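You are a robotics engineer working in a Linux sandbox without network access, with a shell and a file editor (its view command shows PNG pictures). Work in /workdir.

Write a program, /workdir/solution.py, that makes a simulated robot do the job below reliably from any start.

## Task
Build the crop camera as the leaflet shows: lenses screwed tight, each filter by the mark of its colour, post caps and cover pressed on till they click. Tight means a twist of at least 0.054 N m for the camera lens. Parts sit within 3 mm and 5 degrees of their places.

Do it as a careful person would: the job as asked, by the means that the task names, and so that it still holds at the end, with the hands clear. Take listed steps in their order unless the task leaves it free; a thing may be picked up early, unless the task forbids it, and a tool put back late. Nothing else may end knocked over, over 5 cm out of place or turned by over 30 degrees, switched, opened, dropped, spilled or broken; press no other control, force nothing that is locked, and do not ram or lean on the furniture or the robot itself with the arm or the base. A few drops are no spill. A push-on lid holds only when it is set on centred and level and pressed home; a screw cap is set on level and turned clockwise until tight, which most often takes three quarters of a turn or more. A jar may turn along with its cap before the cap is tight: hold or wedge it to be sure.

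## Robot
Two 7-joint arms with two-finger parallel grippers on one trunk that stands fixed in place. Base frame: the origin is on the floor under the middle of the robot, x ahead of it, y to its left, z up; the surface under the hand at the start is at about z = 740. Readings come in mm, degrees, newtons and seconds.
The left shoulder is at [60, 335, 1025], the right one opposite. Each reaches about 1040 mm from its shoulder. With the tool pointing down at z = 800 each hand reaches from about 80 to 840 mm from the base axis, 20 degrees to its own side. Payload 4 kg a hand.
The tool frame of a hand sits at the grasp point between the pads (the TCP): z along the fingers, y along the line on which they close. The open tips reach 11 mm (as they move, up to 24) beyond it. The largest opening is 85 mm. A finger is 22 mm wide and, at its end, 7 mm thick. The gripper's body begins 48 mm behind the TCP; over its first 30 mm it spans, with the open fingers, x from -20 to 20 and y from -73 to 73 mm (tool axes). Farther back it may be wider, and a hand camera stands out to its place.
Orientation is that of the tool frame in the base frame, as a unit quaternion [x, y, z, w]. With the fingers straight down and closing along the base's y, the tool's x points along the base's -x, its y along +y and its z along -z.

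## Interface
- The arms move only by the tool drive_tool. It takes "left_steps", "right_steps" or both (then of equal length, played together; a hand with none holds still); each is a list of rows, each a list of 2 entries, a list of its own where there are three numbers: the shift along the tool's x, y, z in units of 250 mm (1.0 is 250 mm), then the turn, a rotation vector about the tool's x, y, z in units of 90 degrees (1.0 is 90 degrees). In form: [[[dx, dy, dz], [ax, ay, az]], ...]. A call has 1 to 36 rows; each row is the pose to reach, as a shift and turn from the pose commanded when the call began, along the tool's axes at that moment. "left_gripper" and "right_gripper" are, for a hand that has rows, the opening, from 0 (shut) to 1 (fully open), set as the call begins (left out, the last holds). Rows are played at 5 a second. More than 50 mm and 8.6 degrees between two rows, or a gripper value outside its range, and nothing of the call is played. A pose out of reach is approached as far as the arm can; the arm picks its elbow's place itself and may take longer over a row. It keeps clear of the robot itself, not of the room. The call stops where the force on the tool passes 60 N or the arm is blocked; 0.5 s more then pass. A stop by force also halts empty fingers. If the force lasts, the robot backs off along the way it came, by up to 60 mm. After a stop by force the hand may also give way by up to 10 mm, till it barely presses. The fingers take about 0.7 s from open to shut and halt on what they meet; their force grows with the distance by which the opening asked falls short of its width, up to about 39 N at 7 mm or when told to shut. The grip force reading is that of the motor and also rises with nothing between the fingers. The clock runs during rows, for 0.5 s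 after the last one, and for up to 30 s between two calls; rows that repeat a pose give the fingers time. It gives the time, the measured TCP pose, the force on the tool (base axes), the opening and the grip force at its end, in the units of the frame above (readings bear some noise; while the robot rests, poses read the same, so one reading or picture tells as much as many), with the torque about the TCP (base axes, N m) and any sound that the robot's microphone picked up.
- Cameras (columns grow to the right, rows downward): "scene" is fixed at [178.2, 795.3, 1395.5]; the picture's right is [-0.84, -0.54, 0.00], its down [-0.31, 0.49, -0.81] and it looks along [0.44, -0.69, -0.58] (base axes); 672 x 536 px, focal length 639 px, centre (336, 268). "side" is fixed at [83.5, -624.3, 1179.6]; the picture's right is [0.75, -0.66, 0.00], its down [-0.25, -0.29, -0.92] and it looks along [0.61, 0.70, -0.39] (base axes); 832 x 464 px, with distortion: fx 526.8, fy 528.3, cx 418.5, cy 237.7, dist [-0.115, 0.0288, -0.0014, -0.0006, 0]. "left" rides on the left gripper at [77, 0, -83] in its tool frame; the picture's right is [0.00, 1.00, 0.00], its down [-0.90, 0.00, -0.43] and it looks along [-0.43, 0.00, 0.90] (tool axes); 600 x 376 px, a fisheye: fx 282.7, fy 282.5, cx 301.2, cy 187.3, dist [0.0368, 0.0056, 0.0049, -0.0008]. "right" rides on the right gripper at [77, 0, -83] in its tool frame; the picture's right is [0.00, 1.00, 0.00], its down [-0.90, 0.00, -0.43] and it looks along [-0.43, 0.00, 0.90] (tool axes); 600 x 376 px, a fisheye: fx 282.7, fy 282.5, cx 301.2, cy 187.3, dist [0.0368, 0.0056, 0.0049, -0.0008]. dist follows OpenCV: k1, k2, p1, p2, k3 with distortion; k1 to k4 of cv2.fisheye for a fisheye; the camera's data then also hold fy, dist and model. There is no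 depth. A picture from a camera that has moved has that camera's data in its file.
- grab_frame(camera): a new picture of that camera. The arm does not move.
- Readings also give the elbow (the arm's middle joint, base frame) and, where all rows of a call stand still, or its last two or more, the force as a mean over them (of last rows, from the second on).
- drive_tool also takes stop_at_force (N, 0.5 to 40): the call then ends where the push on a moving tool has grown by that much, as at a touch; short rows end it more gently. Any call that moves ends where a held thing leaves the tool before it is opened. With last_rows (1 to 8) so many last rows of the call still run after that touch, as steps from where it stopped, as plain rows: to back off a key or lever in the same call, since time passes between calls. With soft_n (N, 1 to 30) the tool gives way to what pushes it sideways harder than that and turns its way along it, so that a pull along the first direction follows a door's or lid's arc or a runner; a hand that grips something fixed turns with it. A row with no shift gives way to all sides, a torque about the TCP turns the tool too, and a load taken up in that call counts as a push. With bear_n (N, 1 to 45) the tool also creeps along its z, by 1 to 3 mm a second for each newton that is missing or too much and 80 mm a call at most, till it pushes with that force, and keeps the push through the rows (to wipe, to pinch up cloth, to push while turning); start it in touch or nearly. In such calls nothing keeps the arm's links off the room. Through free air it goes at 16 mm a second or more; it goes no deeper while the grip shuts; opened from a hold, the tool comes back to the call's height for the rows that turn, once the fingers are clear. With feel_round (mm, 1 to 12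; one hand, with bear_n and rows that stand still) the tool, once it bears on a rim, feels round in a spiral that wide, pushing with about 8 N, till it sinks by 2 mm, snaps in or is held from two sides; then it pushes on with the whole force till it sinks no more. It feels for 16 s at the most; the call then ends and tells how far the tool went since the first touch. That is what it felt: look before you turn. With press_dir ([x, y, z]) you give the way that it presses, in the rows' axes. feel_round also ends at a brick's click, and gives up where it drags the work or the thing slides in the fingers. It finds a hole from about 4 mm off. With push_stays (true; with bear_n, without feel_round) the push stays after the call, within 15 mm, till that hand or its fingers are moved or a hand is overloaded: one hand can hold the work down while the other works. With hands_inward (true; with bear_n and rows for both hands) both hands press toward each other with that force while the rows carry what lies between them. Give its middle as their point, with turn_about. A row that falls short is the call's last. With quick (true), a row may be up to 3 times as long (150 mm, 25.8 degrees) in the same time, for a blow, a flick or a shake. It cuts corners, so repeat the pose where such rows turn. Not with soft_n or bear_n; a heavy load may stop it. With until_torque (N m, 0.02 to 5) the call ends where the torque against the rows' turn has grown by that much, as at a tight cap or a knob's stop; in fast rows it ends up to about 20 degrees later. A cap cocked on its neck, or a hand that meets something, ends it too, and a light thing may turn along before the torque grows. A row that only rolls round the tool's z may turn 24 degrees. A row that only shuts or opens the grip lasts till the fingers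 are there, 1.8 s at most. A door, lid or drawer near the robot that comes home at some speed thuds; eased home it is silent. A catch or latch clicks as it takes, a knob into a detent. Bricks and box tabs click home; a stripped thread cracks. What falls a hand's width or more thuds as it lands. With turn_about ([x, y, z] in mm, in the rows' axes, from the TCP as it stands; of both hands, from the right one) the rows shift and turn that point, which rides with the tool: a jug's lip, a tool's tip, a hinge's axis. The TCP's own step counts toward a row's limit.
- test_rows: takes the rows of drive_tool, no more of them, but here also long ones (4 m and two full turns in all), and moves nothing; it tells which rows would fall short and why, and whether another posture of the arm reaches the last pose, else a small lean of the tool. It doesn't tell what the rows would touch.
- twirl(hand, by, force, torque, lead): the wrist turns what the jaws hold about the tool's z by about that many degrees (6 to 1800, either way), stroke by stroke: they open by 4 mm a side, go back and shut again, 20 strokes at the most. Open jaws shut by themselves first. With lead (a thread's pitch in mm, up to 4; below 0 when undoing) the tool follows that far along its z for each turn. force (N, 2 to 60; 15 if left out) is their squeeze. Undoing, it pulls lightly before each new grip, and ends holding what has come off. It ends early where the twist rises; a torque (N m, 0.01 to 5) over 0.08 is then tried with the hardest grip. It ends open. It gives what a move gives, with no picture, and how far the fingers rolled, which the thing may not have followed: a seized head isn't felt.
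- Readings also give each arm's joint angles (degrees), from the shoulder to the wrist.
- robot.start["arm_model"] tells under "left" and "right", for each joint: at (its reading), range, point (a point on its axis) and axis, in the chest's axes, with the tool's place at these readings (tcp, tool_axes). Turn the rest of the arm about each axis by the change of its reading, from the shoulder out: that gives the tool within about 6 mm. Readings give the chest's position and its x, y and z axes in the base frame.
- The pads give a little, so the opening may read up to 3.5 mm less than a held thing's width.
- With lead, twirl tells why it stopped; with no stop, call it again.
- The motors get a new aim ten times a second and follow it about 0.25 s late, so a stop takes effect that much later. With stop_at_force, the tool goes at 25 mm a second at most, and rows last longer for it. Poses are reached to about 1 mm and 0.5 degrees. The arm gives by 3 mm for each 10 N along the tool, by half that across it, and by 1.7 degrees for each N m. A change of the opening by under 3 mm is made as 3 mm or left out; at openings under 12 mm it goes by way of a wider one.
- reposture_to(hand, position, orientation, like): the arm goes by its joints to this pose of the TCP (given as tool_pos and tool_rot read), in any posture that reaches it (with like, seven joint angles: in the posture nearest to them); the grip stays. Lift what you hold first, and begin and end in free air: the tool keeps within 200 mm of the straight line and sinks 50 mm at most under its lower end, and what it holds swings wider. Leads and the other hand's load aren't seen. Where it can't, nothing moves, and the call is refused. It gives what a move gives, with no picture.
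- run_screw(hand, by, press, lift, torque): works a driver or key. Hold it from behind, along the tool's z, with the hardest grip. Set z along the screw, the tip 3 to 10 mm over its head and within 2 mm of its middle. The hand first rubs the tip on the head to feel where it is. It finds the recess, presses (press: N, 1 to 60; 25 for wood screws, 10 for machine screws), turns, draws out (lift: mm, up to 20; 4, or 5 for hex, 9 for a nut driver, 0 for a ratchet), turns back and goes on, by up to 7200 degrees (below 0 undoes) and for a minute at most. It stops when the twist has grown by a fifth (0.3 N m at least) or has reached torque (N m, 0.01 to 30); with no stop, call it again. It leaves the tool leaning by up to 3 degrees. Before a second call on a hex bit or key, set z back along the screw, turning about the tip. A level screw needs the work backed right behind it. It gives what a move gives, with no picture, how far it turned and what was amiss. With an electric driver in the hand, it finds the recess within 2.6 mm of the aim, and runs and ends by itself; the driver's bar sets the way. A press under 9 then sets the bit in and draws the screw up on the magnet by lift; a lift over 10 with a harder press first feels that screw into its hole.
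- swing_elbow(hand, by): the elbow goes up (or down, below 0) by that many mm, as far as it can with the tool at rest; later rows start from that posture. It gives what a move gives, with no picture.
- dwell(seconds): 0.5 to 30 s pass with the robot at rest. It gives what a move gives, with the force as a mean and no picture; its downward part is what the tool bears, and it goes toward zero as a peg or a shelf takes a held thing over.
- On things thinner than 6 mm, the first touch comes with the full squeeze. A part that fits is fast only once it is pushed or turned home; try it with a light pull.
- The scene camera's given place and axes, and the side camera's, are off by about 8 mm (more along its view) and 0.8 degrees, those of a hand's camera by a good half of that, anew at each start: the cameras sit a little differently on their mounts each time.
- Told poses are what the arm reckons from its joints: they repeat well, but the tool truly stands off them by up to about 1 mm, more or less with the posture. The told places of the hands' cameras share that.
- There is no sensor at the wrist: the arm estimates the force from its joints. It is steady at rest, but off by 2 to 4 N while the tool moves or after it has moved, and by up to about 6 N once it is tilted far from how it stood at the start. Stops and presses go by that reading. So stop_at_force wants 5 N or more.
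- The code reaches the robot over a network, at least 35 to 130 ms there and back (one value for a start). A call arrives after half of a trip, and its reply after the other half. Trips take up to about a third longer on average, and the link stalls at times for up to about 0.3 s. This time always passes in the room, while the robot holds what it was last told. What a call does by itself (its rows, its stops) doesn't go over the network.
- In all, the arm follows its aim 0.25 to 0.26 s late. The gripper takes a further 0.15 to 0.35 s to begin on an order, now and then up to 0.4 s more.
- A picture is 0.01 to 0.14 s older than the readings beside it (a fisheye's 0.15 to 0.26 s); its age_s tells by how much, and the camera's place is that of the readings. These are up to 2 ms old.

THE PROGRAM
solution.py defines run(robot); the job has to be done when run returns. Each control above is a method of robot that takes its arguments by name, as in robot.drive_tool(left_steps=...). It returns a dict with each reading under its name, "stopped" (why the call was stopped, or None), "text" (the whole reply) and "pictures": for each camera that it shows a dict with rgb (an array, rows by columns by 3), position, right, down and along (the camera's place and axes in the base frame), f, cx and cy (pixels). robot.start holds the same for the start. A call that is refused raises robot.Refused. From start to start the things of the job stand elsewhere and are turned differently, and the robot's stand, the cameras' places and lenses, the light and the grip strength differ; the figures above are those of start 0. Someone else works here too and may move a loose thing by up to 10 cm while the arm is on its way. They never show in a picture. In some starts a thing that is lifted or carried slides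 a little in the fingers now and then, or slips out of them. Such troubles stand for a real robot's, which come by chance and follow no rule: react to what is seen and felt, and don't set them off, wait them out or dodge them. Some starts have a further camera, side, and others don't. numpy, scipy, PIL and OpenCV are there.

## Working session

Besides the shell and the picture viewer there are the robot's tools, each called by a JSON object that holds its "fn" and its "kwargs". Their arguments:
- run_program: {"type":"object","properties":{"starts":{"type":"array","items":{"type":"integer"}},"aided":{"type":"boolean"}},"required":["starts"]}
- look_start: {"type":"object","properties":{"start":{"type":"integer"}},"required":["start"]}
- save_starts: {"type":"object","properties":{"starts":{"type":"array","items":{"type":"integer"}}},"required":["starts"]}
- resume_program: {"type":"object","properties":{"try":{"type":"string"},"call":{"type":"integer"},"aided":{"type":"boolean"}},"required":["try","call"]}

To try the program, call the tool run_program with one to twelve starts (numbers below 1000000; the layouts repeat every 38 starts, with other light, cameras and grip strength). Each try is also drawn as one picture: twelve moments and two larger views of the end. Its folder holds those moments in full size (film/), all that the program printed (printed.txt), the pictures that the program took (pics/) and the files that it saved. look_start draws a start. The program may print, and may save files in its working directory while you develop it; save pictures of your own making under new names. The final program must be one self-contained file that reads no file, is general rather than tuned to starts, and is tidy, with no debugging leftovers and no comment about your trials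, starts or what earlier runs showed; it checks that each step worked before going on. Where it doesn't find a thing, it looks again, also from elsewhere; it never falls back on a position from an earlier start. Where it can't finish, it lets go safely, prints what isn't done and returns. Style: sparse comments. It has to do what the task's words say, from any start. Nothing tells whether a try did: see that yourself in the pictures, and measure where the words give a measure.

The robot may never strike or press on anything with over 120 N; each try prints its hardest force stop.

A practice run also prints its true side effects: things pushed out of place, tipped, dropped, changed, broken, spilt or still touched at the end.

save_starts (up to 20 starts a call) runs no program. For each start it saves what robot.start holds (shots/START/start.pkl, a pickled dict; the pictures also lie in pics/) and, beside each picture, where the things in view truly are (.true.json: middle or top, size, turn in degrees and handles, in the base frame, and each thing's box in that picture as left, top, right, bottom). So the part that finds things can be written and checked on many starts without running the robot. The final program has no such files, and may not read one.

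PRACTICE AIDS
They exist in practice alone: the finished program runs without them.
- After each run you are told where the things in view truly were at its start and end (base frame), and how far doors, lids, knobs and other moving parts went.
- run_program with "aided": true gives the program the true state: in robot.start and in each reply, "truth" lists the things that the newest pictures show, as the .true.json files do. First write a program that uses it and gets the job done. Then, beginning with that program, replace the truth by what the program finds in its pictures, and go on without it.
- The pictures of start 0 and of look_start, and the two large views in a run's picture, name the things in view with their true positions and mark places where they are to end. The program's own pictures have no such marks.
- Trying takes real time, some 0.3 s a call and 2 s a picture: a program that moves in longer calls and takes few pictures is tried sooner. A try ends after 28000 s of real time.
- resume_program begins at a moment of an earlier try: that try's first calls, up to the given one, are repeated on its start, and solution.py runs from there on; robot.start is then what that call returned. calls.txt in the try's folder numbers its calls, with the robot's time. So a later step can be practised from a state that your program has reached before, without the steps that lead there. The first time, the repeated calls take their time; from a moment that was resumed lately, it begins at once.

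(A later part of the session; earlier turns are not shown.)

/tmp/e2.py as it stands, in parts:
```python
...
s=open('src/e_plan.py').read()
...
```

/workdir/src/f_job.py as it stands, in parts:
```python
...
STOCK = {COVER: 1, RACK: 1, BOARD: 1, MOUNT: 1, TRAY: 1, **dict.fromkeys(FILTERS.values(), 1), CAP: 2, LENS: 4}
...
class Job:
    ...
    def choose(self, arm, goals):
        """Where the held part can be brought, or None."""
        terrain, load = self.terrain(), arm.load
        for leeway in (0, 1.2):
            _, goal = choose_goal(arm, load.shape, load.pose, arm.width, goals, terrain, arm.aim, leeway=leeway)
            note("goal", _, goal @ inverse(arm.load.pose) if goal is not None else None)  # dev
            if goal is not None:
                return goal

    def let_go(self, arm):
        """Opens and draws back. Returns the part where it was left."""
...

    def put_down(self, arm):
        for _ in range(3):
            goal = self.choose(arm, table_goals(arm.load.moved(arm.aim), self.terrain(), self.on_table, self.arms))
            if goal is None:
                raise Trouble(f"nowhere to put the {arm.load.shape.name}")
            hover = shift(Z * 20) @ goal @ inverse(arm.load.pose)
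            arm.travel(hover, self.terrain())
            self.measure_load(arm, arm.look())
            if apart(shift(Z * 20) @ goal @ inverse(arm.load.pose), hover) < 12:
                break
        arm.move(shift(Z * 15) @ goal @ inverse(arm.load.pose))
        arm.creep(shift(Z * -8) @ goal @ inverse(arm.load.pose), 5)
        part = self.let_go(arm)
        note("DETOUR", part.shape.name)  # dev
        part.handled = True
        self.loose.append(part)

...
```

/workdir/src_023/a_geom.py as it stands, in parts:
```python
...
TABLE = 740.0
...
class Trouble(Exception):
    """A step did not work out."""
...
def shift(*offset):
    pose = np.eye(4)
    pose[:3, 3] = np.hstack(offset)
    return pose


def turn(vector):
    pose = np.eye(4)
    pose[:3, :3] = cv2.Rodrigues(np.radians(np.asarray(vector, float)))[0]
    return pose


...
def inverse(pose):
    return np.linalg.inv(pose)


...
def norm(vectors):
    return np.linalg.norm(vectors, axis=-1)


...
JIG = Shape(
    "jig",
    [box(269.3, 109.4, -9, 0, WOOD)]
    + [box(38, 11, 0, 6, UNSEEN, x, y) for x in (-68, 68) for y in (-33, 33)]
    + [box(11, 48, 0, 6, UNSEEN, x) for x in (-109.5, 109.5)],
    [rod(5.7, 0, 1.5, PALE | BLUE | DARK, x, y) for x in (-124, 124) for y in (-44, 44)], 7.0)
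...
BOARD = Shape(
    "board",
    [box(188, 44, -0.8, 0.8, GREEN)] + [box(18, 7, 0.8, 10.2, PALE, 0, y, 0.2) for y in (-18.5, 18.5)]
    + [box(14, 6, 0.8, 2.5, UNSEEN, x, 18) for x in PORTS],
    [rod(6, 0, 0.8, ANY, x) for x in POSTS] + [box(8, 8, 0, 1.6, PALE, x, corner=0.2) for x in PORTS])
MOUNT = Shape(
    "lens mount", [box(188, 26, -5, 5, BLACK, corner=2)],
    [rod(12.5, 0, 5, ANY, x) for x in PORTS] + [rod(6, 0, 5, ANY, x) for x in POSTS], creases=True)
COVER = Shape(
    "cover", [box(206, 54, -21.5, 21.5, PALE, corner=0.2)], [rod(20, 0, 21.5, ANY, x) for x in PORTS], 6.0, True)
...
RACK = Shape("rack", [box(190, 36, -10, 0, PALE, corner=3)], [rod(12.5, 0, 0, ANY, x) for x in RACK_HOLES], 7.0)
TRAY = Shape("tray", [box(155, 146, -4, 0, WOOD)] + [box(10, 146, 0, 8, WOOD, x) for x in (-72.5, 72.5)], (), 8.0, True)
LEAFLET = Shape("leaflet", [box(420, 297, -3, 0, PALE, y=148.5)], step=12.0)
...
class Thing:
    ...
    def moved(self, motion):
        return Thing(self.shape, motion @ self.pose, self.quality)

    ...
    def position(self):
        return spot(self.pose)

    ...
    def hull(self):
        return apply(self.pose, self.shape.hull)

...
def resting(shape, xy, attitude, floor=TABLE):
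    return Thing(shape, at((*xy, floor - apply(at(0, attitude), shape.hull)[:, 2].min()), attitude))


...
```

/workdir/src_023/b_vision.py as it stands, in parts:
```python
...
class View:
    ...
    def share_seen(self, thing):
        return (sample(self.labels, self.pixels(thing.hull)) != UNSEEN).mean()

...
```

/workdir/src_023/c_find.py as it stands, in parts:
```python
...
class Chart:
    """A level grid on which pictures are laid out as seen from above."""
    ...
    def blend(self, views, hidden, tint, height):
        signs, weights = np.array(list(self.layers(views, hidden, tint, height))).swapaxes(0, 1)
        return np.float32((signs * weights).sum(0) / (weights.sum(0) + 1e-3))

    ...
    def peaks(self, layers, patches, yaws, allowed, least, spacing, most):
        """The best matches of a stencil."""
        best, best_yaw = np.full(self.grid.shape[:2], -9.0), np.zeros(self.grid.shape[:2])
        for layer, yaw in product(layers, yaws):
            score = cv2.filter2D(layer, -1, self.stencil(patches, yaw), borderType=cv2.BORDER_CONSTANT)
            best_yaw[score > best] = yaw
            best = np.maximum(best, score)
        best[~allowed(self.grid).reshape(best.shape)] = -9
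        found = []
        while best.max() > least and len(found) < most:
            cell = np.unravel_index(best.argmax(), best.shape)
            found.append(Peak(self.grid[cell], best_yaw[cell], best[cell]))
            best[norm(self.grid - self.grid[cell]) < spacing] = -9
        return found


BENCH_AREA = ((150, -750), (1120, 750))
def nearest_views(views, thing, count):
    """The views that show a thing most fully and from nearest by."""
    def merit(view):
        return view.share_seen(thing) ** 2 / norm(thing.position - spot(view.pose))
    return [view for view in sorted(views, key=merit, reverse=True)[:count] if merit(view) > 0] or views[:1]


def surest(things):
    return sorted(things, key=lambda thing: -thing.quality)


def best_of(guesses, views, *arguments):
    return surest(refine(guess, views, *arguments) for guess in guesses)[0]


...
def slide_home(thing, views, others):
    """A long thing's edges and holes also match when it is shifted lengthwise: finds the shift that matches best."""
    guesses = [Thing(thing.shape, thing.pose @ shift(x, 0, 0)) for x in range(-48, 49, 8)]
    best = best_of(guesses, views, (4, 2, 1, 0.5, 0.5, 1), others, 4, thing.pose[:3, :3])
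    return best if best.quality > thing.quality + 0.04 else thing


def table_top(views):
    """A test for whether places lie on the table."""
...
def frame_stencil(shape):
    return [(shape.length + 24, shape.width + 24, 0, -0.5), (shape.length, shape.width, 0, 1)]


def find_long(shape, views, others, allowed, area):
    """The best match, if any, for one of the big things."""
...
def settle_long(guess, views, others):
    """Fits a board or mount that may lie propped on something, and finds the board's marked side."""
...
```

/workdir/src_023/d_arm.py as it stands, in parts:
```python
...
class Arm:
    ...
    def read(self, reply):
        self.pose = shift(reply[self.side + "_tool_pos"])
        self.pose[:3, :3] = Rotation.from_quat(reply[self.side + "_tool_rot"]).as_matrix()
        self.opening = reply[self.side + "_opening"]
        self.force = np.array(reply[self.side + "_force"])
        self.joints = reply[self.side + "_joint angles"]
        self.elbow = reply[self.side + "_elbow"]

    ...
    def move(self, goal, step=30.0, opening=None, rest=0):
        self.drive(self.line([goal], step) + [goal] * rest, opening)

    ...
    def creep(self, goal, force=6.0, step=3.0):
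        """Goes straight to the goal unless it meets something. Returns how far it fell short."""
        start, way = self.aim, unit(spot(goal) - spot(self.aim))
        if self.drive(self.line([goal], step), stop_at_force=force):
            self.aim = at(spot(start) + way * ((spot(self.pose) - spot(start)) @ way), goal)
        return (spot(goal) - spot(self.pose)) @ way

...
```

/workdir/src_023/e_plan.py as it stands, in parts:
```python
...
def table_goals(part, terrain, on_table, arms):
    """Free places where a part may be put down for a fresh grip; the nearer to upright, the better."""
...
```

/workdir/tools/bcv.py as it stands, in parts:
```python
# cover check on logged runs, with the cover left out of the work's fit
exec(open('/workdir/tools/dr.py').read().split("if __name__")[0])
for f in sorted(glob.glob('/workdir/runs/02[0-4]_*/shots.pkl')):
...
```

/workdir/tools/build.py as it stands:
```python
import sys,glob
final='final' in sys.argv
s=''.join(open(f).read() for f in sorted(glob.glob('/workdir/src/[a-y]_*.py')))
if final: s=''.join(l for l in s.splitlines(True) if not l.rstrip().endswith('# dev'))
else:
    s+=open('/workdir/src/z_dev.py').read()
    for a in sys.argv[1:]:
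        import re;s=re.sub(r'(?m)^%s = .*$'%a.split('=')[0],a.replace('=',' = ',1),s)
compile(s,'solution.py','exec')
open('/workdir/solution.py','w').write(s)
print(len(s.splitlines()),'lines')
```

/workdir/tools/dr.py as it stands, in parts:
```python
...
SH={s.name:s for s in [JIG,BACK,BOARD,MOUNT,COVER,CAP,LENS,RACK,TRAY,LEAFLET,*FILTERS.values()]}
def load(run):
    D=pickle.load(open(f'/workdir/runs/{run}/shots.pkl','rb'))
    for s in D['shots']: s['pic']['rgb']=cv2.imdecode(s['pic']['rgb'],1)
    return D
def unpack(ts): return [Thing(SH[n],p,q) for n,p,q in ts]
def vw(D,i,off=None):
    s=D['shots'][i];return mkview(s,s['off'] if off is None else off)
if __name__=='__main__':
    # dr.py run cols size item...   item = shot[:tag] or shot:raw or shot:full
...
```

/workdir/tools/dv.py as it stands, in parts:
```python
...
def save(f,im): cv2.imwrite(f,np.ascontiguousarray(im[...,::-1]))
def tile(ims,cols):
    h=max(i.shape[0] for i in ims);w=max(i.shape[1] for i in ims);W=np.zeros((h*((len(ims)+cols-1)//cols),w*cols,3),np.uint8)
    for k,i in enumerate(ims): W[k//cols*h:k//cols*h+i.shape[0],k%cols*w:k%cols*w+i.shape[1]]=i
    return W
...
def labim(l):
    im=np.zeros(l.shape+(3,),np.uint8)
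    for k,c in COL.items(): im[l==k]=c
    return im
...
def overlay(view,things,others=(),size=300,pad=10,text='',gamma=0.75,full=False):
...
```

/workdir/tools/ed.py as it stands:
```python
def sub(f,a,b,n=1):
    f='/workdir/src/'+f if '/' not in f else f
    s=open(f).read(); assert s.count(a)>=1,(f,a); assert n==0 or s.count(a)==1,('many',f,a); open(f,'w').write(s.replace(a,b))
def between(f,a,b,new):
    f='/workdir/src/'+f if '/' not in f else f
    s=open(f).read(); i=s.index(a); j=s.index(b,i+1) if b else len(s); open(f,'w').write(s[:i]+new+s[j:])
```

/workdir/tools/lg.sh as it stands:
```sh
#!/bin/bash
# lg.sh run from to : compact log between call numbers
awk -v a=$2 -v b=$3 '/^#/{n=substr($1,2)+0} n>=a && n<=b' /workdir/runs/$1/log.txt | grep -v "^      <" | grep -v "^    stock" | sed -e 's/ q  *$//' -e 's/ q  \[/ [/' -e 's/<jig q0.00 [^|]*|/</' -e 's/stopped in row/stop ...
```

```bash
cd /workdir && export OMP_NUM_THREADS=1 OPENBLAS_NUM_THREADS=1; tools/lg.sh 026_start2016 48 64 190 | head -40; grep -A18 "stock" runs/026_start2016/log.txt | head -20 | cut -c1-110; python3 - <<'E'
import pickle
D=pickle.load(open('/workdir/runs/026_start2016/shots.pkl','rb'));print(len(D['shots']))
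E
python3 tools/dr.py 026_start2016 3 400 18:update 19:update 20:load 18:raw 19:raw 20:raw
```

```text
#48 120s l bring/let_go 5 [610.4,2.0,834.5 yaw 90 tilt 8 roll -0] F -2,-0,-2 op 58.3   
#49 122s l check_seat/move 5 [610.5,2.0,834.5 yaw 90 tilt 8 roll -0] F -2,-0,-1 op 85.1   
    work 0.76 201 < ERR 0.7,-0.7,0.0 t0 y-90> 
    work 0.78 77 < ERR 0.7,-0.7,0.0 t0 y-90> 
    check <board q0.57 611.1,-1.1,770.9 t1 y-90 | ERR 0.1,-0.1,0.9 t0 y-90> 0.43,-0.35,0.37 0.93 True S17
#51 124s l look_at/travel 4 [614.6,54.7,836.0 yaw 86 tilt 14 roll -0] F -1,-1,1 op 85.1 q 7,53,-26,69,9,56,67 e1279  
    work 0.65 330 < ERR 0.6,-1.3,0.0 t0 y-90> 
    work 0.65 228 < ERR 0.7,-1.3,0.0 t0 y-90> 
    marks [[1.0, 0.0, 0.0, 0.0], [0.0, 1.0, 0.0, 0.0], [0.0, 0.0, 1.0, 0.0], [0.0, 0.0, 0.0, 1.0]] (0, 1, 2, 3) 
    plan 0 4.90 left [614.8,288.1,777.5 yaw 96 tilt 2 roll -2] 
#53 129s l look_at/travel 9 [615.0,318.8,846.9 yaw 93 tilt 14 roll 0] F 1,-2,-1 op 85.1 q -22,48,-28,79,8,56,85 e1309  
    update <lens mount q0.58 617.5,264.6,752.8 t1 y96 | ERR 0.5,0.6,-4.2 t0 y-84> S19
    evidence 0.59 
    plan 0 3.80 left [614.8,289.2,775.4 yaw 96 tilt 1 roll -1] 
#55 132s l approach/travel 4 [615.2,288.9,807.4 yaw 96 tilt 1 roll -1] F -1,-1,-1 op 85.1 q -5,48,-16,81,17,52,67 e1306  
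    update <lens mount q0.59 617.4,264.5,755.3 t1 y96 | ERR 0.4,0.5,-1.7 t0 y-84> S20
    evidence 0.62 
#57 134s l pick/grip 1 [615.0,288.9,807.1 yaw 96 tilt 1 roll -1] F -0,-2,-1 op 36.3   
#58 135s l pick/move 2 [614.6,288.6,796.7 yaw 96 tilt 1 roll -1] F 0,-0,-2 op 36.3   
#59 138s l <genexpr>/creep 8 [614.8,288.6,775.3 yaw 96 tilt 1 roll -1] F 0,-2,-1 op 36.3   
#60 139s l pick/grip 1 [614.6,288.7,775.2 yaw 96 tilt 1 roll -1] F 0,-1,-1 op 26.0   
#61 141s l bring/pick 7 [614.2,288.9,813.5 yaw 96 tilt 1 roll -1] F -1,-0,-3 op 26.0   
    load <lens mount q0.76 616.8,264.0,795.7 t1 y96 | ERR -0.2,-0.0,0.7 t0 y-84> change 0.70,0.18,-2.08 S21
    goal inf None 
    goal inf None 
    goal inf None 
    goal inf None 
    TROUBLE nowhere to put the lens mount 
#63 143s l recover/move 4 [613.9,289.4,852.9 yaw 96 tilt 1 roll -1] F -2,-2,-2 op 26.0   
    goal inf None 
    goal inf None 
    TROUBLE nowhere to put the lens mount 
    goal inf None 
    goal inf None 
    TROUBLE nowhere to put the lens mount 
    goal inf None 
    goal inf None 
    TROUBLE nowhere to put the lens mount 
    goal inf None 
    goal inf None 
    stock
      <leaflet q0.40 825.3,68.5,742.0 t61 y-106>
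      <cover q0.86 747.3,-330.0,761.7 t0 y109 | ERR 0.3,-1.0,-0.3 t0 y-71>
      <rack q0.76 609.6,-275.4,750.0 t0 y90>
      <board q0.61 343.6,200.3,745.2 t0 y80 | ERR 0.6,0.3,0.2 t0 y80>
      <lens mount q0.61 617.9,263.3,756.8 t2 y96 | ERR 0.9,-0.7,-0.2 t0 y-84>
      <tray q0.48 600.9,284.6,743.9 t0 y90>
      <green filter q0.83 397.0,-328.5,746.0 t0 y18 | ERR -0.0,-0.5,0.0 t0 y171>
      <red filter q0.84 531.4,-171.3,746.0 t0 y-11 | ERR -0.6,-1.3,-0.0 t0 y112>
      <purple filter q0.75 505.8,-292.4,745.9 t0 y31 | ERR -0.2,-0.4,-0.1 t0 y19>
      <yellow filter q0.79 490.0,-232.6,746.0 t0 y4 | ERR -1.0,-0.6,-0.0 t0 y-49>
      <post cap q0.89 375.6,-51.8,747.0 t0 y-156 | ERR 0.6,0.2,-0.0 t0 y83>
      <post cap q0.82 528.9,-41.4,747.0 t0 y-153 | ERR 0.9,-0.4,0.0 t0 y-143>
      <lens q0.74 671.4,-170.7,748.7 t90 y94 | ERR 0.4,-1.7,-0.3 t90 y-175>
      <lens q0.73 527.6,-338.1,748.7 t90 y-38 | ERR -0.4,-0.1,-0.3 t90 y-39>
      <lens q0.72 651.0,-411.2,748.7 t90 y131 | ERR -0.0,-0.2,-0.3 t90 y132>
      <lens q0.62 577.9,-222.2,748.7 t90 y106 | ERR -0.1,-1.2,-0.3 t90 y106> 
    plan 0 5.18 left [343.1,197.5,765.6 yaw -100 tilt 8 roll 0] 
#29 89s l look_at/travel 20 [445.7,107.7,844.4 yaw -169 tilt 7 roll -7] F 0,-3,-1 op 85.1 q 45,37,19,97,-8,54,
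22
```

View /workdir/v/a.png

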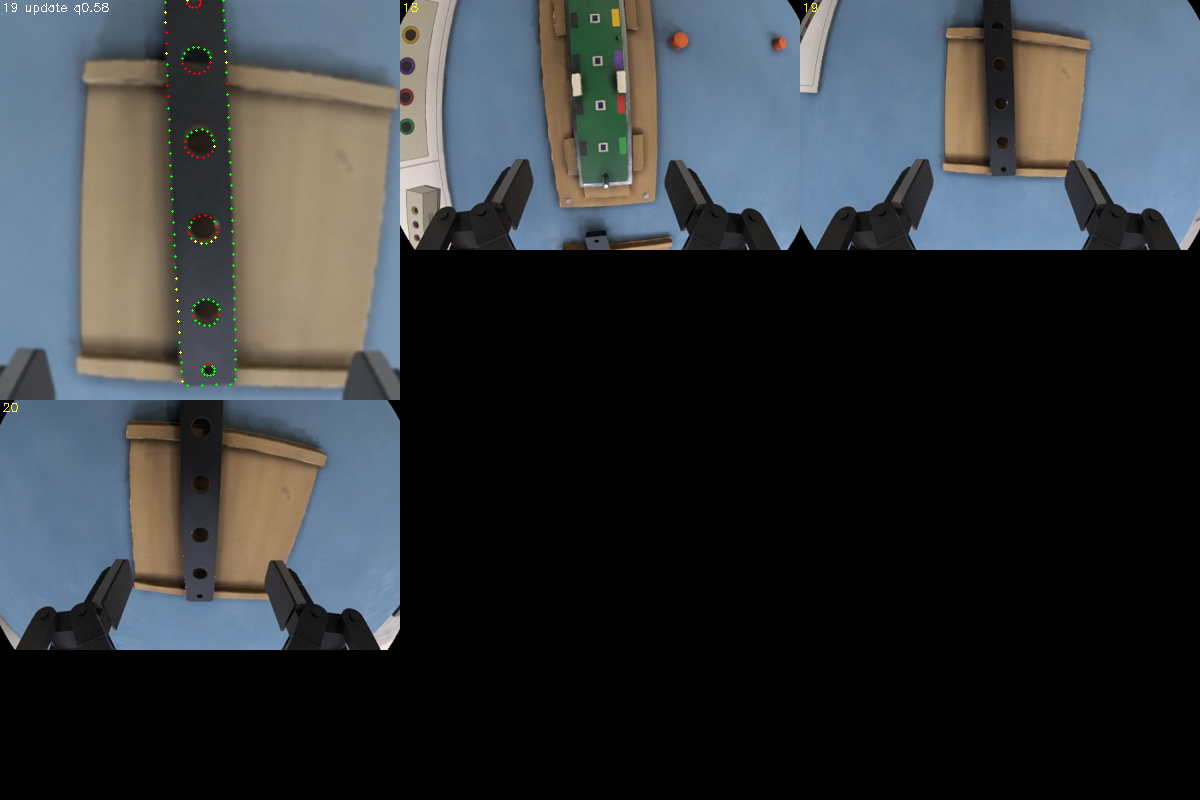

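```bash
cd /workdir && export OMP_NUM_THREADS=1 OPENBLAS_NUM_THREADS=1; python3 - <<'E'
exec(open('tools/ed.py').read())
sub('f_job.py','''        """Where the held part can be brought, or None."""
        terrain, load = self.terrain(), arm.load
        for leeway in (0, 1.2):
''','''        """Where the held part can be brought, or None. A deep grip may have to let go of it a little higher."""
        terrain, load = self.terrain(), arm.load
        for leeway in (0, 1.2) if goals.seated else (0, 1.2, 3, 6, 12):
''')
sub('f_job.py','''    def put_down(self, arm):
        for _ in range(3):
            goal = self.choose(arm, table_goals(arm.load.moved(arm.aim), self.terrain(), self.on_table, self.arms))
            if goal is None:
                raise Trouble(f"nowhere to put the {arm.load.shape.name}")
''','''    def put_down(self, arm):
        """Sets the held part down on a free place or, failing that, right where it is."""
        for _ in range(3):
            goal = self.choose(arm, table_goals(arm.load.moved(arm.aim), self.terrain(), self.on_table, self.arms))
            if goal is None:
                break
''')
sub('f_job.py','''        arm.move(shift(Z * 15) @ goal @ inverse(arm.load.pose))
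        arm.creep(shift(Z * -8) @ goal @ inverse(arm.load.pose), 5)
''','''        if goal is not None:
            arm.move(shift(Z * 15) @ goal @ inverse(arm.load.pose))
        arm.creep(shift(Z * (TABLE - 8 - arm.load.moved(arm.aim).hull[:, 2].min())) @ arm.aim, 5)
''')
E
python3 tools/build.py; tools/lg.sh 026_start2014 376 404 150 | grep -v "work \|evidence"| head -50; tools/lg.sh 026_start2022 28 47 150 | grep -v "work \|evidence"
```

```text
2047 lines
#376 717s l pick/move 2 [384.0,-146.9,788.9 yaw -30 tilt 0 roll -0] F 1,-1,2 op 35.5   
#377 719s l <genexpr>/creep 8 [384.1,-146.5,766.5 yaw -30 tilt 0 roll -0] F 0,-1,2 op 35.5   
#378 721s l pick/grip 1 [384.1,-146.5,766.8 yaw -30 tilt 0 roll -0] F 0,-1,2 op 24.7   
#379 723s l bring/pick 7 [383.9,-146.9,805.0 yaw -30 tilt 0 roll -0] F 0,1,-1 op 0.0   ['stop 7: the held thing left the tool']
    TROUBLE left arm: stop 7: the held thing left the tool; the commanded pose is now the measured one 
#380 724s l recover/grip 1 [383.8,-146.9,804.9 yaw -30 tilt 0 roll -0] F -0,1,-1 op 6.0   
#381 725s l recover/move 4 [383.7,-147.1,844.6 yaw -30 tilt 0 roll -0] F 0,1,-1 op 6.0   
#382 727s l look_at/travel 5 [438.1,-163.1,880.5 yaw -16 tilt 14 roll 0] F -1,-0,-0 op 84.7 q 46,62,-10,35,1,94,145 e1220  
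#384 731s l look_at/travel 16 [389.3,-90.4,880.5 yaw 84 tilt 14 roll 0] F 0,0,0 op 84.7 q 52,34,10,94,-23,46,67 e1373  
    update <purple filter q0.78 413.2,-228.2,745.9 t0 y-11> S73
    update <yellow filter q0.66 468.0,-49.6,745.9 t0 y27> S73
    plan 0 inf None None 
    plan 5 21.78 right [377.1,-136.5,768.0 yaw -120 tilt 30 roll -0] 
#386 736s l park/travel 16 [379.2,450.2,1000.2 yaw 150 tilt 0 roll 0] F 1,0,2 op 84.7 q 18,9,45,108,-7,66,60 e1440  
#387 741s r look_at/travel 22 [342.2,-185.4,797.2 yaw -129 tilt 8 roll -3] F 1,-1,-2 op 85.2 q 23,26,2,135,-26,15,55 e1402  
    update <green filter q0.47 372.8,-144.7,745.9 t180 y-106> S74
    plan 0 inf None None 
    plan 5 21.28 right [377.4,-136.6,768.0 yaw -120 tilt 30 roll -0] 
#389 745s r approach/travel 8 [377.2,-137.0,800.1 yaw -120 tilt 30 roll -0] F 3,-2,0 op 85.2 q 52,49,21,93,-3,68,28 e1301  
    update <green filter q0.56 372.7,-144.6,746.0 t180 y88> S75
#391 747s r pick/grip 1 [377.1,-136.6,799.7 yaw -120 tilt 30 roll 0] F 4,-2,1 op 35.5   
#392 748s r pick/move 2 [376.9,-136.2,789.6 yaw -120 tilt 30 roll 0] F 3,-1,0 op 35.5   
#393 750s r <genexpr>/creep 8 [377.2,-136.4,767.5 yaw -120 tilt 30 roll 0] F 3,-1,0 op 35.5   
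#394 751s r pick/grip 1 [377.2,-136.3,767.8 yaw -120 tilt 30 roll 0] F 3,-1,1 op 24.5   
#395 753s r bring/pick 7 [377.1,-136.4,805.3 yaw -120 tilt 30 roll 0] F 2,-1,-1 op 24.5   
    load <green filter q0.56 372.3,-145.1,783.8 t180 y130 | ERR 0.3,-0.1,-0.2 t180 y-129> change -0.52,0.07,-0.02 S76
    goal inf None 
    goal inf None 
    goal 15.64 [500.6,-198.8,764.8 yaw -59 tilt 60 roll 1] 
#397 757s r put_down/travel 16 [500.1,-198.4,785.0 yaw -59 tilt 60 roll 1] F -1,2,-3 op 24.5 q -22,70,-23,74,-24,78,140 e1170  
    load <green filter q0.58 489.4,-179.3,775.1 t90 y-60 | ERR 0.4,-0.3,0.1 t90 y-148> change 0.17,0.05,0.31 S77
#399 758s r put_down/move 1 [500.6,-198.4,779.7 yaw -59 tilt 60 roll 1] F -1,0,-2 op 24.5   
#400 761s r put_down/creep 8 [500.8,-199.1,761.6 yaw -59 tilt 60 roll 1] F -0,1,-2 op 24.5   ['stop 8: force']
#401 762s r let_go/grip 1 [500.3,-198.6,761.7 yaw -59 tilt 60 roll 1] F -0,1,-1 op 32.4   
#402 763s r put_down/let_go 5 [500.1,-199.1,807.0 yaw -59 tilt 60 roll 1] F 0,1,-1 op 32.4   
    DETOUR green filter 
    plan 0 7.26 right [484.1,-169.7,768.7 yaw -60 tilt 35 roll 0] 
    plan 5 12.32 right [483.1,-168.0,770.1 yaw -60 tilt 22 roll 0] 
#403 768s r look_at/travel 13 [500.2,-196.2,826.6 yaw -60 tilt 18 roll 0] F 2,-2,0 op 84.7 q 38,36,14,105,15,39,82 e1362  
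    update <green filter q0.69 486.7,-183.1,751.7 t90 y-58 | ERR -0.3,-0.1,-1.3 t90 y31> S78
    plan 0 7.27 right [480.4,-173.0,768.7 yaw -58 tilt 35 roll 0] 
    plan 5 10.86 right [478.1,-169.3,767.9 yaw -58 tilt 30 roll 0] 
#29 78s l look_around/travel 14 [600.6,353.1,959.6 yaw 90 tilt 15 roll 0] F 0,-1,-2 op 85.2 q -26,41,-30,71,4,74,91 e1346  
#31 82s l look_around/travel 15 [676.2,259.6,956.5 yaw -180 tilt 20 roll 0] F 2,1,-1 op 85.2 q 9,33,2,82,2,45,-9 e1378  
#33 85s l park/travel 11 [380.1,450.3,999.5 yaw -152 tilt 0 roll 0] F 0,-0,-0 op 85.2 q -11,7,11,108,-2,65,-6 e1442  
#34 88s r look_around/travel 13 [548.4,-229.8,962.4 yaw -0 tilt 12 roll 0] F -2,-2,0 op 85.2 q -13,47,-50,67,28,90,147 e1315  
#36 92s r look_around/travel 14 [600.4,-352.3,960.4 yaw -90 tilt 15 roll -0] F -1,-0,-1 op 85.2 q -28,41,-33,71,7,73,90 e1344  
#38 95s r look_around/travel 15 [675.7,-259.9,955.9 yaw -180 tilt 20 roll -0] F -1,-3,-0 op 85.2 q 7,33,-1,82,5,45,-10 e1378  
    update <cover q0.78 804.7,-80.1,761.6 t0 y113 | ERR 0.7,-0.1,-0.4 t0 y113> S17
    update <rack q0.69 660.4,-175.3,749.4 t0 y90> S17
    update <lens mount q0.64 644.7,327.6,755.4 t4 y116 | ERR 0.7,0.6,-0.6 t5 y116> S17
    update <tray q0.67 649.9,382.9,746.8 t1 y90> S17
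    update <green filter q0.83 571.1,-210.8,746.0 t0 y-83 | ERR 0.1,-0.8,-0.0 t0 y-65> S17
    update <red filter q0.87 578.0,-102.7,745.8 t0 y68 | ERR 0.0,-0.7,-0.2 t0 y170> S17
    update <purple filter q0.82 519.3,-183.4,745.9 t0 y-102 | ERR 0.3,-0.4,-0.1 t0 y144> S17
    update <yellow filter q0.82 480.8,-116.5,745.9 t0 y22 | ERR -0.2,-0.5,-0.1 t0 y-71> S17
    update <post cap q0.91 501.2,-31.5,746.9 t0 y-122 | ERR 0.2,-0.5,-0.1 t0 y63> S17
    update <post cap q0.87 578.2,178.6,747.0 t0 y121 | ERR 0.2,0.6,-0.0 t0 y-132> S17
    update <lens q0.84 707.2,-145.9,748.7 t90 y10 | ERR 0.2,0.1,-0.3 t90 y10> S17
    update <lens q0.72 812.7,-274.2,748.7 t90 y145 | ERR 0.7,-0.2,-0.3 t90 y145> S17
    update <lens q0.67 558.2,-11.9,748.6 t90 y99 | ERR 0.2,0.1,-0.4 t90 y98> S17
    update <lens q0.68 660.1,-197.3,754.2 t0 y41 | ERR 0.1,0.7,0.2 t0 y-90> S17
#40 101s r park/travel 11 [379.6,-449.3,1000.2 yaw 152 tilt 0 roll 0] F -1,0,-0 op 85.2 q -14,8,8,107,-1,65,-6 e1442  
#41 104s l look_at/travel 13 [605.7,113.1,889.6 yaw 167 tilt 14 roll 0] F 1,-0,1 op 85.2 q 21,37,-4,87,7,43,-14 e1362  
#43 108s l look_at/travel 16 [682.3,153.0,889.6 yaw 67 tilt 14 roll -0] F 1,1,0 op 85.2 q -2,61,-35,45,16,81,93 e1234  
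    update <post cap q0.87 579.1,178.7,747.0 t0 y128 | ERR 1.1,0.7,-0.0 t0 y-132> S19
    update <lens q0.66 556.8,-11.7,748.6 t90 y98 | ERR -1.2,0.3,-0.4 t90 y98> S19
    TROUBLE the board is not found 
#45 109s l recover/grip 1 [682.3,153.0,889.8 yaw 67 tilt 14 roll -0] F 1,1,0 op 85.2   
#46 112s l look_around/travel 9 [530.1,190.0,943.6 yaw 20 tilt 12 roll 0] F 2,-0,-1 op 85.2 q -11,45,-47,74,22,82,127 e1326  
```

```bash
cd /workdir && export OMP_NUM_THREADS=1 OPENBLAS_NUM_THREADS=1; cat > tools/tmiss.py <<'E'
exec(open('/workdir/tools/dr.py').read().split("if __name__")[0])
run,name,lo,hi=sys.argv[1],sys.argv[2],int(sys.argv[3]),int(sys.argv[4])
D=load(run);shape=SH[name]
offs={s['hand']:s['off'] for s in D['shots']}
views=[vw(D,i,offs[D['shots'][i]['hand']]) for i in range(lo,hi)]
st=[d for d in D['draws'] if d['tag']=='stock'][0]
others=[t for t in unpack(st['things']+st['others']) if t.shape is not shape]
on=table_top([vw(D,i) for i in range(6)])
chart = Chart(*BENCH_AREA, 3)
hidden = [t for t in others if t.shape not in (JIG, TRAY) and (t.shape.tint & shape.tint or t.shape is LEAFLET)]
layer = chart.blend(views, hidden, shape.tint, TABLE + (40 if shape is COVER else 7))
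ims=[]
for place,yaw,score in chart.peaks([layer], frame_stencil(shape), range(0, 180, 5), on, 0.2, 70, 4):
    guess = resting(shape, place, turn(Z * yaw));chosen = nearest_views(views, guess, 3)
    f=settle_long(guess.moved(shift(Z * 5)), chosen, others) if shape is not COVER else best_of([guess], chosen, (8, 8, 0.3, 0.1, 0.1, 4), others, 9)
    f=slide_home(f,chosen,others)
    print(place,yaw,'%.2f'%score,f.position,'q%.2f'%f.quality,[views.index(v)+lo for v in chosen],[round(v.share_seen(guess),2) for v in chosen])
    if not ims: ims=[overlay(v,[f],others,300) for v in chosen];lab=labim(chosen[0].labels)
im=np.uint8((layer[::-1,::-1]+1)*127);ims.append(cv2.resize(np.dstack([im]*3),(400,260)));ims.append(cv2.resize(lab,(400,251)))
save('/workdir/v/a.png',tile(ims,3))
E
python3 tools/tmiss.py 026_start2022 board 0 12; python3 tools/tmiss.py 025_start2009 cover 0 12 && cp v/a.png v/b.png;  python3 tools/tmiss.py 026_start2022 board 0 12 >/dev/null
```

```text
[444  42] 100.0 0.50 [437.7   42.62 740.7 ] q0.60 [6, 9, 0] [np.float64(1.0), np.float64(0.95), np.float64(1.0)]
[792 258] 90.0 0.22 [788.03 250.88 740.92] q0.22 [2, 10, 8] [np.float64(1.0), np.float64(0.93), np.float64(1.0)]
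[741 669] 0.0 0.87 [739.64 667.21 761.49] q0.13 [2, 0, 1] [np.float64(0.97), np.float64(0.69), np.float64(0.18)]
[576 669] 0.0 0.83 [577.74 667.52 761.49] q0.16 [2, 0, 1] [np.float64(0.89), np.float64(0.85), np.float64(0.24)]
[669 669] 0.0 0.82 [673.25 667.34 761.49] q0.13 [2, 0, 1] [np.float64(1.0), np.float64(0.95), np.float64(0.24)]
[ 699 -669] 0.0 0.78 [ 708.88 -667.49  761.5 ] q0.17 [5, 3, 4] [np.float64(0.89), np.float64(0.81), np.float64(0.2)]
```

View /workdir/v/a.png

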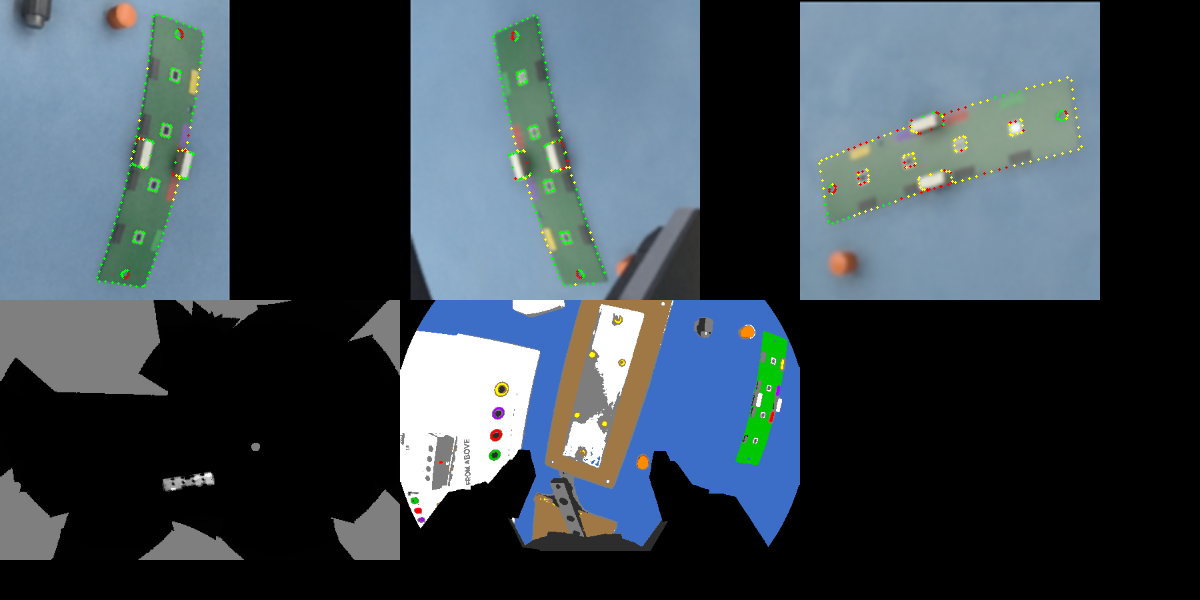

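```bash
cd /workdir && export OMP_NUM_THREADS=1 OPENBLAS_NUM_THREADS=1; cat > tools/brank.py <<'E'
exec(open('/workdir/tools/dr.py').read().split("if __name__")[0])
from multiprocessing import Pool
def one(run):
    D=pickle.load(open(f'/workdir/runs/{run}/shots.pkl','rb'))
    if len(D['shots'])<12: return ''
    for s in D['shots'][:12]: s['pic']['rgb']=cv2.imdecode(s['pic']['rgb'],1)
    offs={s['hand']:s['off'] for s in D['shots'][:40]}
    views=[vw(D,i,offs[D['shots'][i]['hand']]) for i in range(12)]
    st=[d for d in D['draws'] if d['tag']=='stock'][0]
    allt=unpack(st['things']+st['others'])
    T={t['name']:np.array(t['centre']) for s in D['shots'][:12] for t in s['truth']}
    on=table_top([vw(D,i) for i in range(6)]);out=[]
    order=list(STOCK)
    for shape,key in((COVER,'camera cover'),(BOARD,'four-sensor board'),(MOUNT,'lens mount')):
        if key not in T: continue
        others=[t for t in allt if t.shape not in order or order.index(t.shape)<order.index(shape)]
        chart = Chart(*BENCH_AREA, 3)
        hidden = [t for t in others if t.shape not in (JIG, TRAY) and (t.shape.tint & shape.tint or t.shape is LEAFLET)]
        layer = chart.blend(views, hidden, shape.tint, TABLE + (40 if shape is COVER else 7))
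        P=chart.peaks([layer], frame_stencil(shape), range(0, 180, 5), on, 0.1, 70, 12)
        k=[i for i,p in enumerate(P) if norm(p.place-T[key][:2])<45]
        if not k or k[0]>0 or P[k[0]].score<0.8: out.append('%s rank %s score %s true %s | %s'%(shape.name,k[:1],'%.2f'%P[k[0]].score if k else '-',T[key][:2],[(int(p.place[0]),int(p.place[1]),round(float(p.score),2)) for p in P[:(k[0] if k else 3)]][:4]))
    return '\n'.join(run+' '+o for o in out)
runs=[f.split('/')[3] for f in sorted(glob.glob('/workdir/runs/02[0-9]_*/shots.pkl'))]
with Pool(2) as p:
    for r in p.imap(one,runs):
        if r: print(r,flush=True)
print(len(runs))
E
timeout 570 python3 tools/brank.py
```

```text
020_start1 cover rank [3] score 0.82 true [ 788. -213.] | [(654, -711, 0.84), (555, -711, 0.83), (807, 624, 0.83)]
020_start10 cover rank [2] score 0.88 true [ 803. -211.] | [(720, -669, 0.9), (1089, 522, 0.9)]
020_start11 cover rank [1] score 0.90 true [ 840. -409.] | [(810, 624, 0.91)]
020_start14 cover rank [4] score 0.89 true [ 836. -324.] | [(741, 714, 0.97), (633, 714, 0.96), (297, -300, 0.93), (297, -417, 0.91)]
020_start18 cover rank [1] score 0.92 true [ 849. -216.] | [(708, 714, 0.92)]
020_start2 board rank [0] score 0.68 true [343. 200.] | []
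020_start33 cover rank [3] score 0.74 true [ 911. -234.] | [(585, 663, 0.78), (747, 663, 0.78), (672, 663, 0.75)]
020_start5 cover rank [0] score 0.77 true [ 881. -154.] | []
020_start8 cover rank [1] score 0.85 true [804. -80.] | [(480, -579, 0.86)]
020_start8 board rank [0] score 0.40 true [438.  42.] | []
021_start23 cover rank [2] score 0.72 true [879. -90.] | [(1047, -477, 0.86), (1047, -405, 0.77)]
021_start24 cover rank [2] score 0.79 true [ 798. -191.] | [(738, 669, 0.86), (1086, -486, 0.82)]
021_start27 cover rank [1] score 0.92 true [ 719. -236.] | [(624, 714, 0.93)]
021_start28 cover rank [4] score 0.91 true [ 773. -241.] | [(603, 714, 0.97), (747, 714, 0.96), (675, 714, 0.93), (1047, 441, 0.91)]
021_start30 cover rank [3] score 0.85 true [ 817. -195.] | [(576, 711, 0.95), (1050, -504, 0.88), (732, 708, 0.85)]
021_start31 cover rank [2] score 0.89 true [ 896. -304.] | [(555, -711, 0.93), (651, -711, 0.92)]
021_start32 cover rank [2] score 0.84 true [ 824. -109.] | [(741, 669, 0.85), (942, 168, 0.85)]
021_start32 board rank [0] score 0.77 true [536. 103.] | []
021_start35 cover rank [1] score 0.91 true [ 816. -266.] | [(297, -297, 0.92)]
021_start37 cover rank [1] score 0.89 true [ 884. -274.] | [(306, -300, 0.94)]
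021_start37 board rank [0] score 0.78 true [600. 199.] | []
022_start52 cover rank [2] score 0.91 true [ 836. -324.] | [(702, 717, 0.93), (306, -294, 0.92)]
022_start52 board rank [0] score 0.44 true [503. 178.] | []
022_start56 cover rank [2] score 0.89 true [ 849. -216.] | [(726, 714, 0.94), (636, 714, 0.93)]
022_start59 cover rank [1] score 0.89 true [ 775. -292.] | [(1044, 438, 0.9)]
022_start60 cover rank [1] score 0.83 true [ 785. -118.] | [(1059, -501, 0.84)]
022_start70 cover rank [4] score 0.82 true [ 824. -109.] | [(735, 669, 0.91), (576, 669, 0.89), (648, 669, 0.88), (942, 165, 0.85)]
022_start71 cover rank [7] score 0.77 true [ 911. -234.] | [(306, 294, 0.93), (723, 669, 0.91), (651, 669, 0.86), (579, 669, 0.86)]
022_start77 cover rank [1] score 0.91 true [ 788. -212.] | [(1089, 489, 0.93)]
022_start77 board rank [0] score 0.74 true [566. 236.] | []
022_start79 cover rank [2] score 0.87 true [ 782. -237.] | [(711, 717, 0.94), (639, 717, 0.93)]
022_start81 board rank [0] score 0.51 true [418. 247.] | []
025_start2000 cover rank [2] score 0.87 true [ 798. -190.] | [(723, 672, 0.89), (582, 672, 0.88)]
025_start2002 cover rank [1] score 0.89 true [ 707. -246.] | [(1062, -483, 0.9)]
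025_start2004 cover rank [4] score 0.86 true [ 773. -241.] | [(609, 714, 0.94), (1044, 438, 0.9), (681, 714, 0.9), (1041, -480, 0.87)]
025_start2005 board rank [0] score 0.76 true [457. 175.] | []
025_start2006 cover rank [3] score 0.87 true [ 817. -195.] | [(723, 711, 0.93), (651, 711, 0.89), (1047, -513, 0.88)]
025_start2008 cover rank [2] score 0.87 true [ 824. -109.] | [(306, 294, 0.93), (306, -297, 0.9)]
025_start2009 cover rank [5] score 0.70 true [ 911. -234.] | [(741, 669, 0.87), (576, 669, 0.83), (669, 669, 0.82), (699, -669, 0.78)]
025_start2010 cover rank [1] score 0.85 true [ 777. -169.] | [(1041, -441, 0.86)]
026_start2012 cover rank [2] score 0.85 true [ 715. -144.] | [(1047, -483, 0.88), (1047, 474, 0.88)]
026_start2013 cover rank [1] score 0.93 true [ 884. -274.] | [(303, 294, 1.01)]
026_start2013 board rank [0] score 0.58 true [600. 199.] | []
026_start2014 cover rank [1] score 0.74 true [ 836. -173.] | [(1056, -495, 0.85)]
026_start2014 board rank [0] score 0.80 true [488. 300.] | []
026_start2015 board rank [0] score 0.75 true [566. 236.] | []
026_start2017 cover rank [2] score 0.93 true [ 782. -237.] | [(306, 300, 0.97), (708, 717, 0.95)]
026_start2017 board rank [0] score 0.79 true [593. 277.] | []
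026_start2018 cover rank [1] score 0.87 true [ 900. -358.] | [(645, -708, 0.88)]
026_start2019 board rank [0] score 0.71 true [418. 247.] | []
026_start2022 cover rank [1] score 0.76 true [804. -80.] | [(840, 93, 0.78)]
026_start2022 board rank [0] score 0.50 true [438.  42.] | []
62
```

```bash
cd /workdir && export OMP_NUM_THREADS=1 OPENBLAS_NUM_THREADS=1; python3 - <<'E'
exec(open('tools/ed.py').read())
sub('c_find.py','''    found = []
    for place, yaw, _ in chart.peaks([layer], frame_stencil(shape), range(0, 180, 5), allowed, 0.55, 70, 3):
        guess = resting''','''    found, least = [], 0.25 if shape is BOARD else 0.55
    for place, yaw, _ in chart.peaks([layer], frame_stencil(shape), range(0, 180, 5), allowed, least, 70, 16):
        if len(found) > 2 and surest(found)[0].quality > 0.5:
            break
        guess = resting''')
E
cat > tools/blong.py <<'E'
exec(open('/workdir/tools/dr.py').read().split("if __name__")[0])
from multiprocessing import Pool
def one(run):
    D=pickle.load(open(f'/workdir/runs/{run}/shots.pkl','rb'))
    if len(D['shots'])<12: return ''
    for s in D['shots'][:12]: s['pic']['rgb']=cv2.imdecode(s['pic']['rgb'],1)
    offs={s['hand']:s['off'] for s in D['shots'][:40]}
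    views=[vw(D,i,offs[D['shots'][i]['hand']]) for i in range(12)]
    st=[d for d in D['draws'] if d['tag']=='stock'][0]
    allt=unpack(st['things']+st['others'])
    T={t['name']:np.array(t['centre']) for s in D['shots'][:12] for t in s['truth']}
    on=table_top([vw(D,i) for i in range(6)]);out=[]
    things=[t for t in allt if t.shape not in STOCK];t0=time.process_time()
    for shape,key in((COVER,'camera cover'),(RACK,None),(BOARD,'four-sensor board'),(MOUNT,'lens mount'),(TRAY,None)):
        f=find_long(shape,views,things,on,BENCH_AREA);things+=f
        old=[t for t in allt if t.shape is shape]
        ref=T.get(key,old[0].position if old else None)
        if not f: out.append(shape.name+' MISSING'+(' (was found)' if old else ''))
        elif ref is None or norm(f[0].position[:2]-ref[:2])>4 or not old or f[0].quality<0.45: out.append('%s %s q%.2f ref %s%s'%(shape.name,f[0].position.round(),f[0].quality,ref if ref is None else ref.round(),'' if old else ' NEW'))
    return run+' %.0fs '%(time.process_time()-t0)+'; '.join(out) if out else ''
runs=[f.split('/')[3] for f in sorted(glob.glob('/workdir/runs/02[0-9]_*/shots.pkl'))]
with Pool(2) as p:
    for r in p.imap(one,runs):
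        if r: print(r,flush=True)
print(len(runs))
E
timeout 575 python3 tools/blong.py
```

```text
020_start1 7s cover [ 788. -211.  762.] q0.75 ref [ 788. -213.  762.] NEW
020_start14 8s cover [ 838. -319.  762.] q0.71 ref [ 836. -324.  762.] NEW
020_start22 8s cover [ 785. -123.  757.] q0.65 ref [ 785. -118.  762.]; rack [ 609. -120.  750.] q0.38 ref [ 610. -125.  750.]
020_start33 9s cover [ 911. -234.  761.] q0.78 ref [ 911. -234.  762.] NEW
020_start8 7s board [437.  42. 741.] q0.49 ref [438.  42. 745.] NEW
021_start23 6s cover [885. -89. 762.] q0.66 ref [879. -90. 762.]; rack [ 606. -175.  750.] q0.32 ref [ 610. -175.  749.]
021_start25 8s lens mount [731. 371. 745.] q0.39 ref [730. 369. 752.]
021_start27 8s rack [ 609. -226.  750.] q0.42 ref [ 609. -226.  750.]
021_start28 9s cover [ 774. -241.  761.] q0.70 ref [ 773. -241.  762.] NEW
021_start30 9s cover [ 818. -194.  762.] q0.89 ref [ 817. -195.  762.] NEW
021_start35 8s rack [ 710. -275.  750.] q0.41 ref [ 710. -275.  750.]
021_start36 8s rack [ 610. -174.  750.] q0.45 ref [ 610. -174.  750.]
022_start52 7s board [503. 178. 740.] q0.56 ref [503. 178. 745.] NEW
022_start56 9s tray [652. 328. 744.] q0.45 ref [652. 328. 744.]
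022_start60 8s cover [ 782. -115.  766.] q0.73 ref [ 785. -118.  762.]; rack [ 617. -124.  750.] q0.37 ref [ 610. -124.  750.]; lens mount [429. 425. 756.] q0.57 ref [427. 432. 745.]
022_start70 12s cover [ 824. -109.  762.] q0.76 ref [ 824. -109.  762.] NEW; rack [ 710. -275.  750.] q0.41 ref [ 710. -275.  750.]
022_start71 11s cover [ 911. -234.  762.] q0.78 ref [ 911. -234.  762.] NEW; rack [ 709. -275.  750.] q0.41 ref [ 709. -275.  750.]
022_start81 6s board [418. 247. 741.] q0.57 ref [418. 247. 745.] NEW
024_start1004 8s rack [ 611. -130.  747.] q0.45 ref [ 609. -126.  750.]
025_start2001 8s rack [ 660. -275.  750.] q0.40 ref [ 660. -275.  750.]
025_start2002 8s cover [ 710. -243.  762.] q0.61 ref [ 707. -246.  762.]; rack [ 609. -171.  750.] q0.47 ref [ 610. -175.  750.]
025_start2004 9s cover [ 773. -241.  762.] q0.89 ref [ 773. -241.  762.] NEW
025_start2006 9s cover [ 817. -196.  761.] q0.80 ref [ 817. -195.  762.] NEW
025_start2009 9s cover [ 911. -233.  762.] q0.80 ref [ 911. -234.  762.] NEW; rack [ 932. -119.  750.] q0.60 ref [ 710. -274.  750.]
025_start2010 7s cover [ 780. -166.  761.] q0.70 ref [ 777. -169.  762.]
025_start2011 8s rack [ 710. -275.  750.] q0.43 ref [ 710. -275.  750.]
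026_start2014 11s cover [ 838. -183.  762.] q0.48 ref [ 836. -173.  762.]; rack [ 609. -117.  749.] q0.45 ref [ 610. -125.  750.]; lens mount [703. 436. 745.] q0.41 ref [703. 432. 751.]
026_start2020 8s cover [ 780. -137.  755.] q0.54 ref [ 783. -129.  762.]; rack [ 660. -183.  750.] q0.35 ref [ 660. -176.  750.]
026_start2021 9s cover [ 782. -134.  761.] q0.62 ref [ 783. -139.  762.]
026_start2022 8s board [438.  43. 741.] q0.60 ref [438.  42. 745.] NEW
62
```

```bash
cd /workdir && export OMP_NUM_THREADS=1 OPENBLAS_NUM_THREADS=1; sed -i "s/for s in D\['shots'\]\[:40\]}/for s in D['shots']}/" tools/blong.py tools/brank.py; cat > tools/t2009.py <<'E'
exec(open('/workdir/tools/dr.py').read().split("if __name__")[0])
D=load(sys.argv[1]);offs={s['hand']:s['off'] for s in D['shots']}
views=[vw(D,i,offs[D['shots'][i]['hand']]) for i in range(12)]
st=[d for d in D['draws'] if d['tag']=='stock'][0];allt=unpack(st['things']+st['others'])
on=table_top([vw(D,i) for i in range(6)]);things=[t for t in allt if t.shape not in STOCK]
things+=find_long(COVER,views,things,on,BENCH_AREA)
f=find_long(RACK,views,things,on,BENCH_AREA)[0];old=[t for t in allt if t.shape is RACK][0]
print(f.position,f.quality,old.position,old.quality)
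save('/workdir/v/a.png',tile([overlay(v,[t],things,300,pad=25) for t in (f,old) for v in nearest_views(views,t,3)],3))
E
python3 tools/t2009.py 025_start2009; timeout 500 python3 tools/blong.py | grep -v NEW$
```

```text
[ 932.08 -119.06  750.01] 0.602758593045593 [ 710.16 -274.16  749.86] 0.47906035246418294
021_start23 7s rack [ 610. -175.  749.] q0.38 ref [ 610. -175.  749.]
021_start25 8s lens mount [731. 371. 745.] q0.39 ref [730. 369. 752.]
021_start27 8s rack [ 609. -226.  750.] q0.42 ref [ 609. -226.  750.]
021_start35 8s rack [ 710. -275.  750.] q0.41 ref [ 710. -275.  750.]
021_start36 8s rack [ 610. -174.  750.] q0.45 ref [ 610. -174.  750.]
022_start56 9s tray [652. 328. 744.] q0.45 ref [652. 328. 744.]
022_start70 13s cover [ 824. -109.  762.] q0.76 ref [ 824. -109.  762.] NEW; rack [ 710. -275.  750.] q0.41 ref [ 710. -275.  750.]
022_start71 10s cover [ 911. -234.  762.] q0.78 ref [ 911. -234.  762.] NEW; rack [ 709. -275.  750.] q0.41 ref [ 709. -275.  750.]
025_start2001 7s rack [ 660. -275.  750.] q0.40 ref [ 660. -275.  750.]
025_start2009 9s cover [ 911. -233.  762.] q0.80 ref [ 911. -234.  762.] NEW; rack [ 932. -119.  750.] q0.60 ref [ 710. -274.  750.]
025_start2011 7s rack [ 710. -275.  750.] q0.43 ref [ 710. -275.  750.]
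026_start2020 8s rack [ 660. -176.  750.] q0.44 ref [ 660. -176.  750.]
62
```

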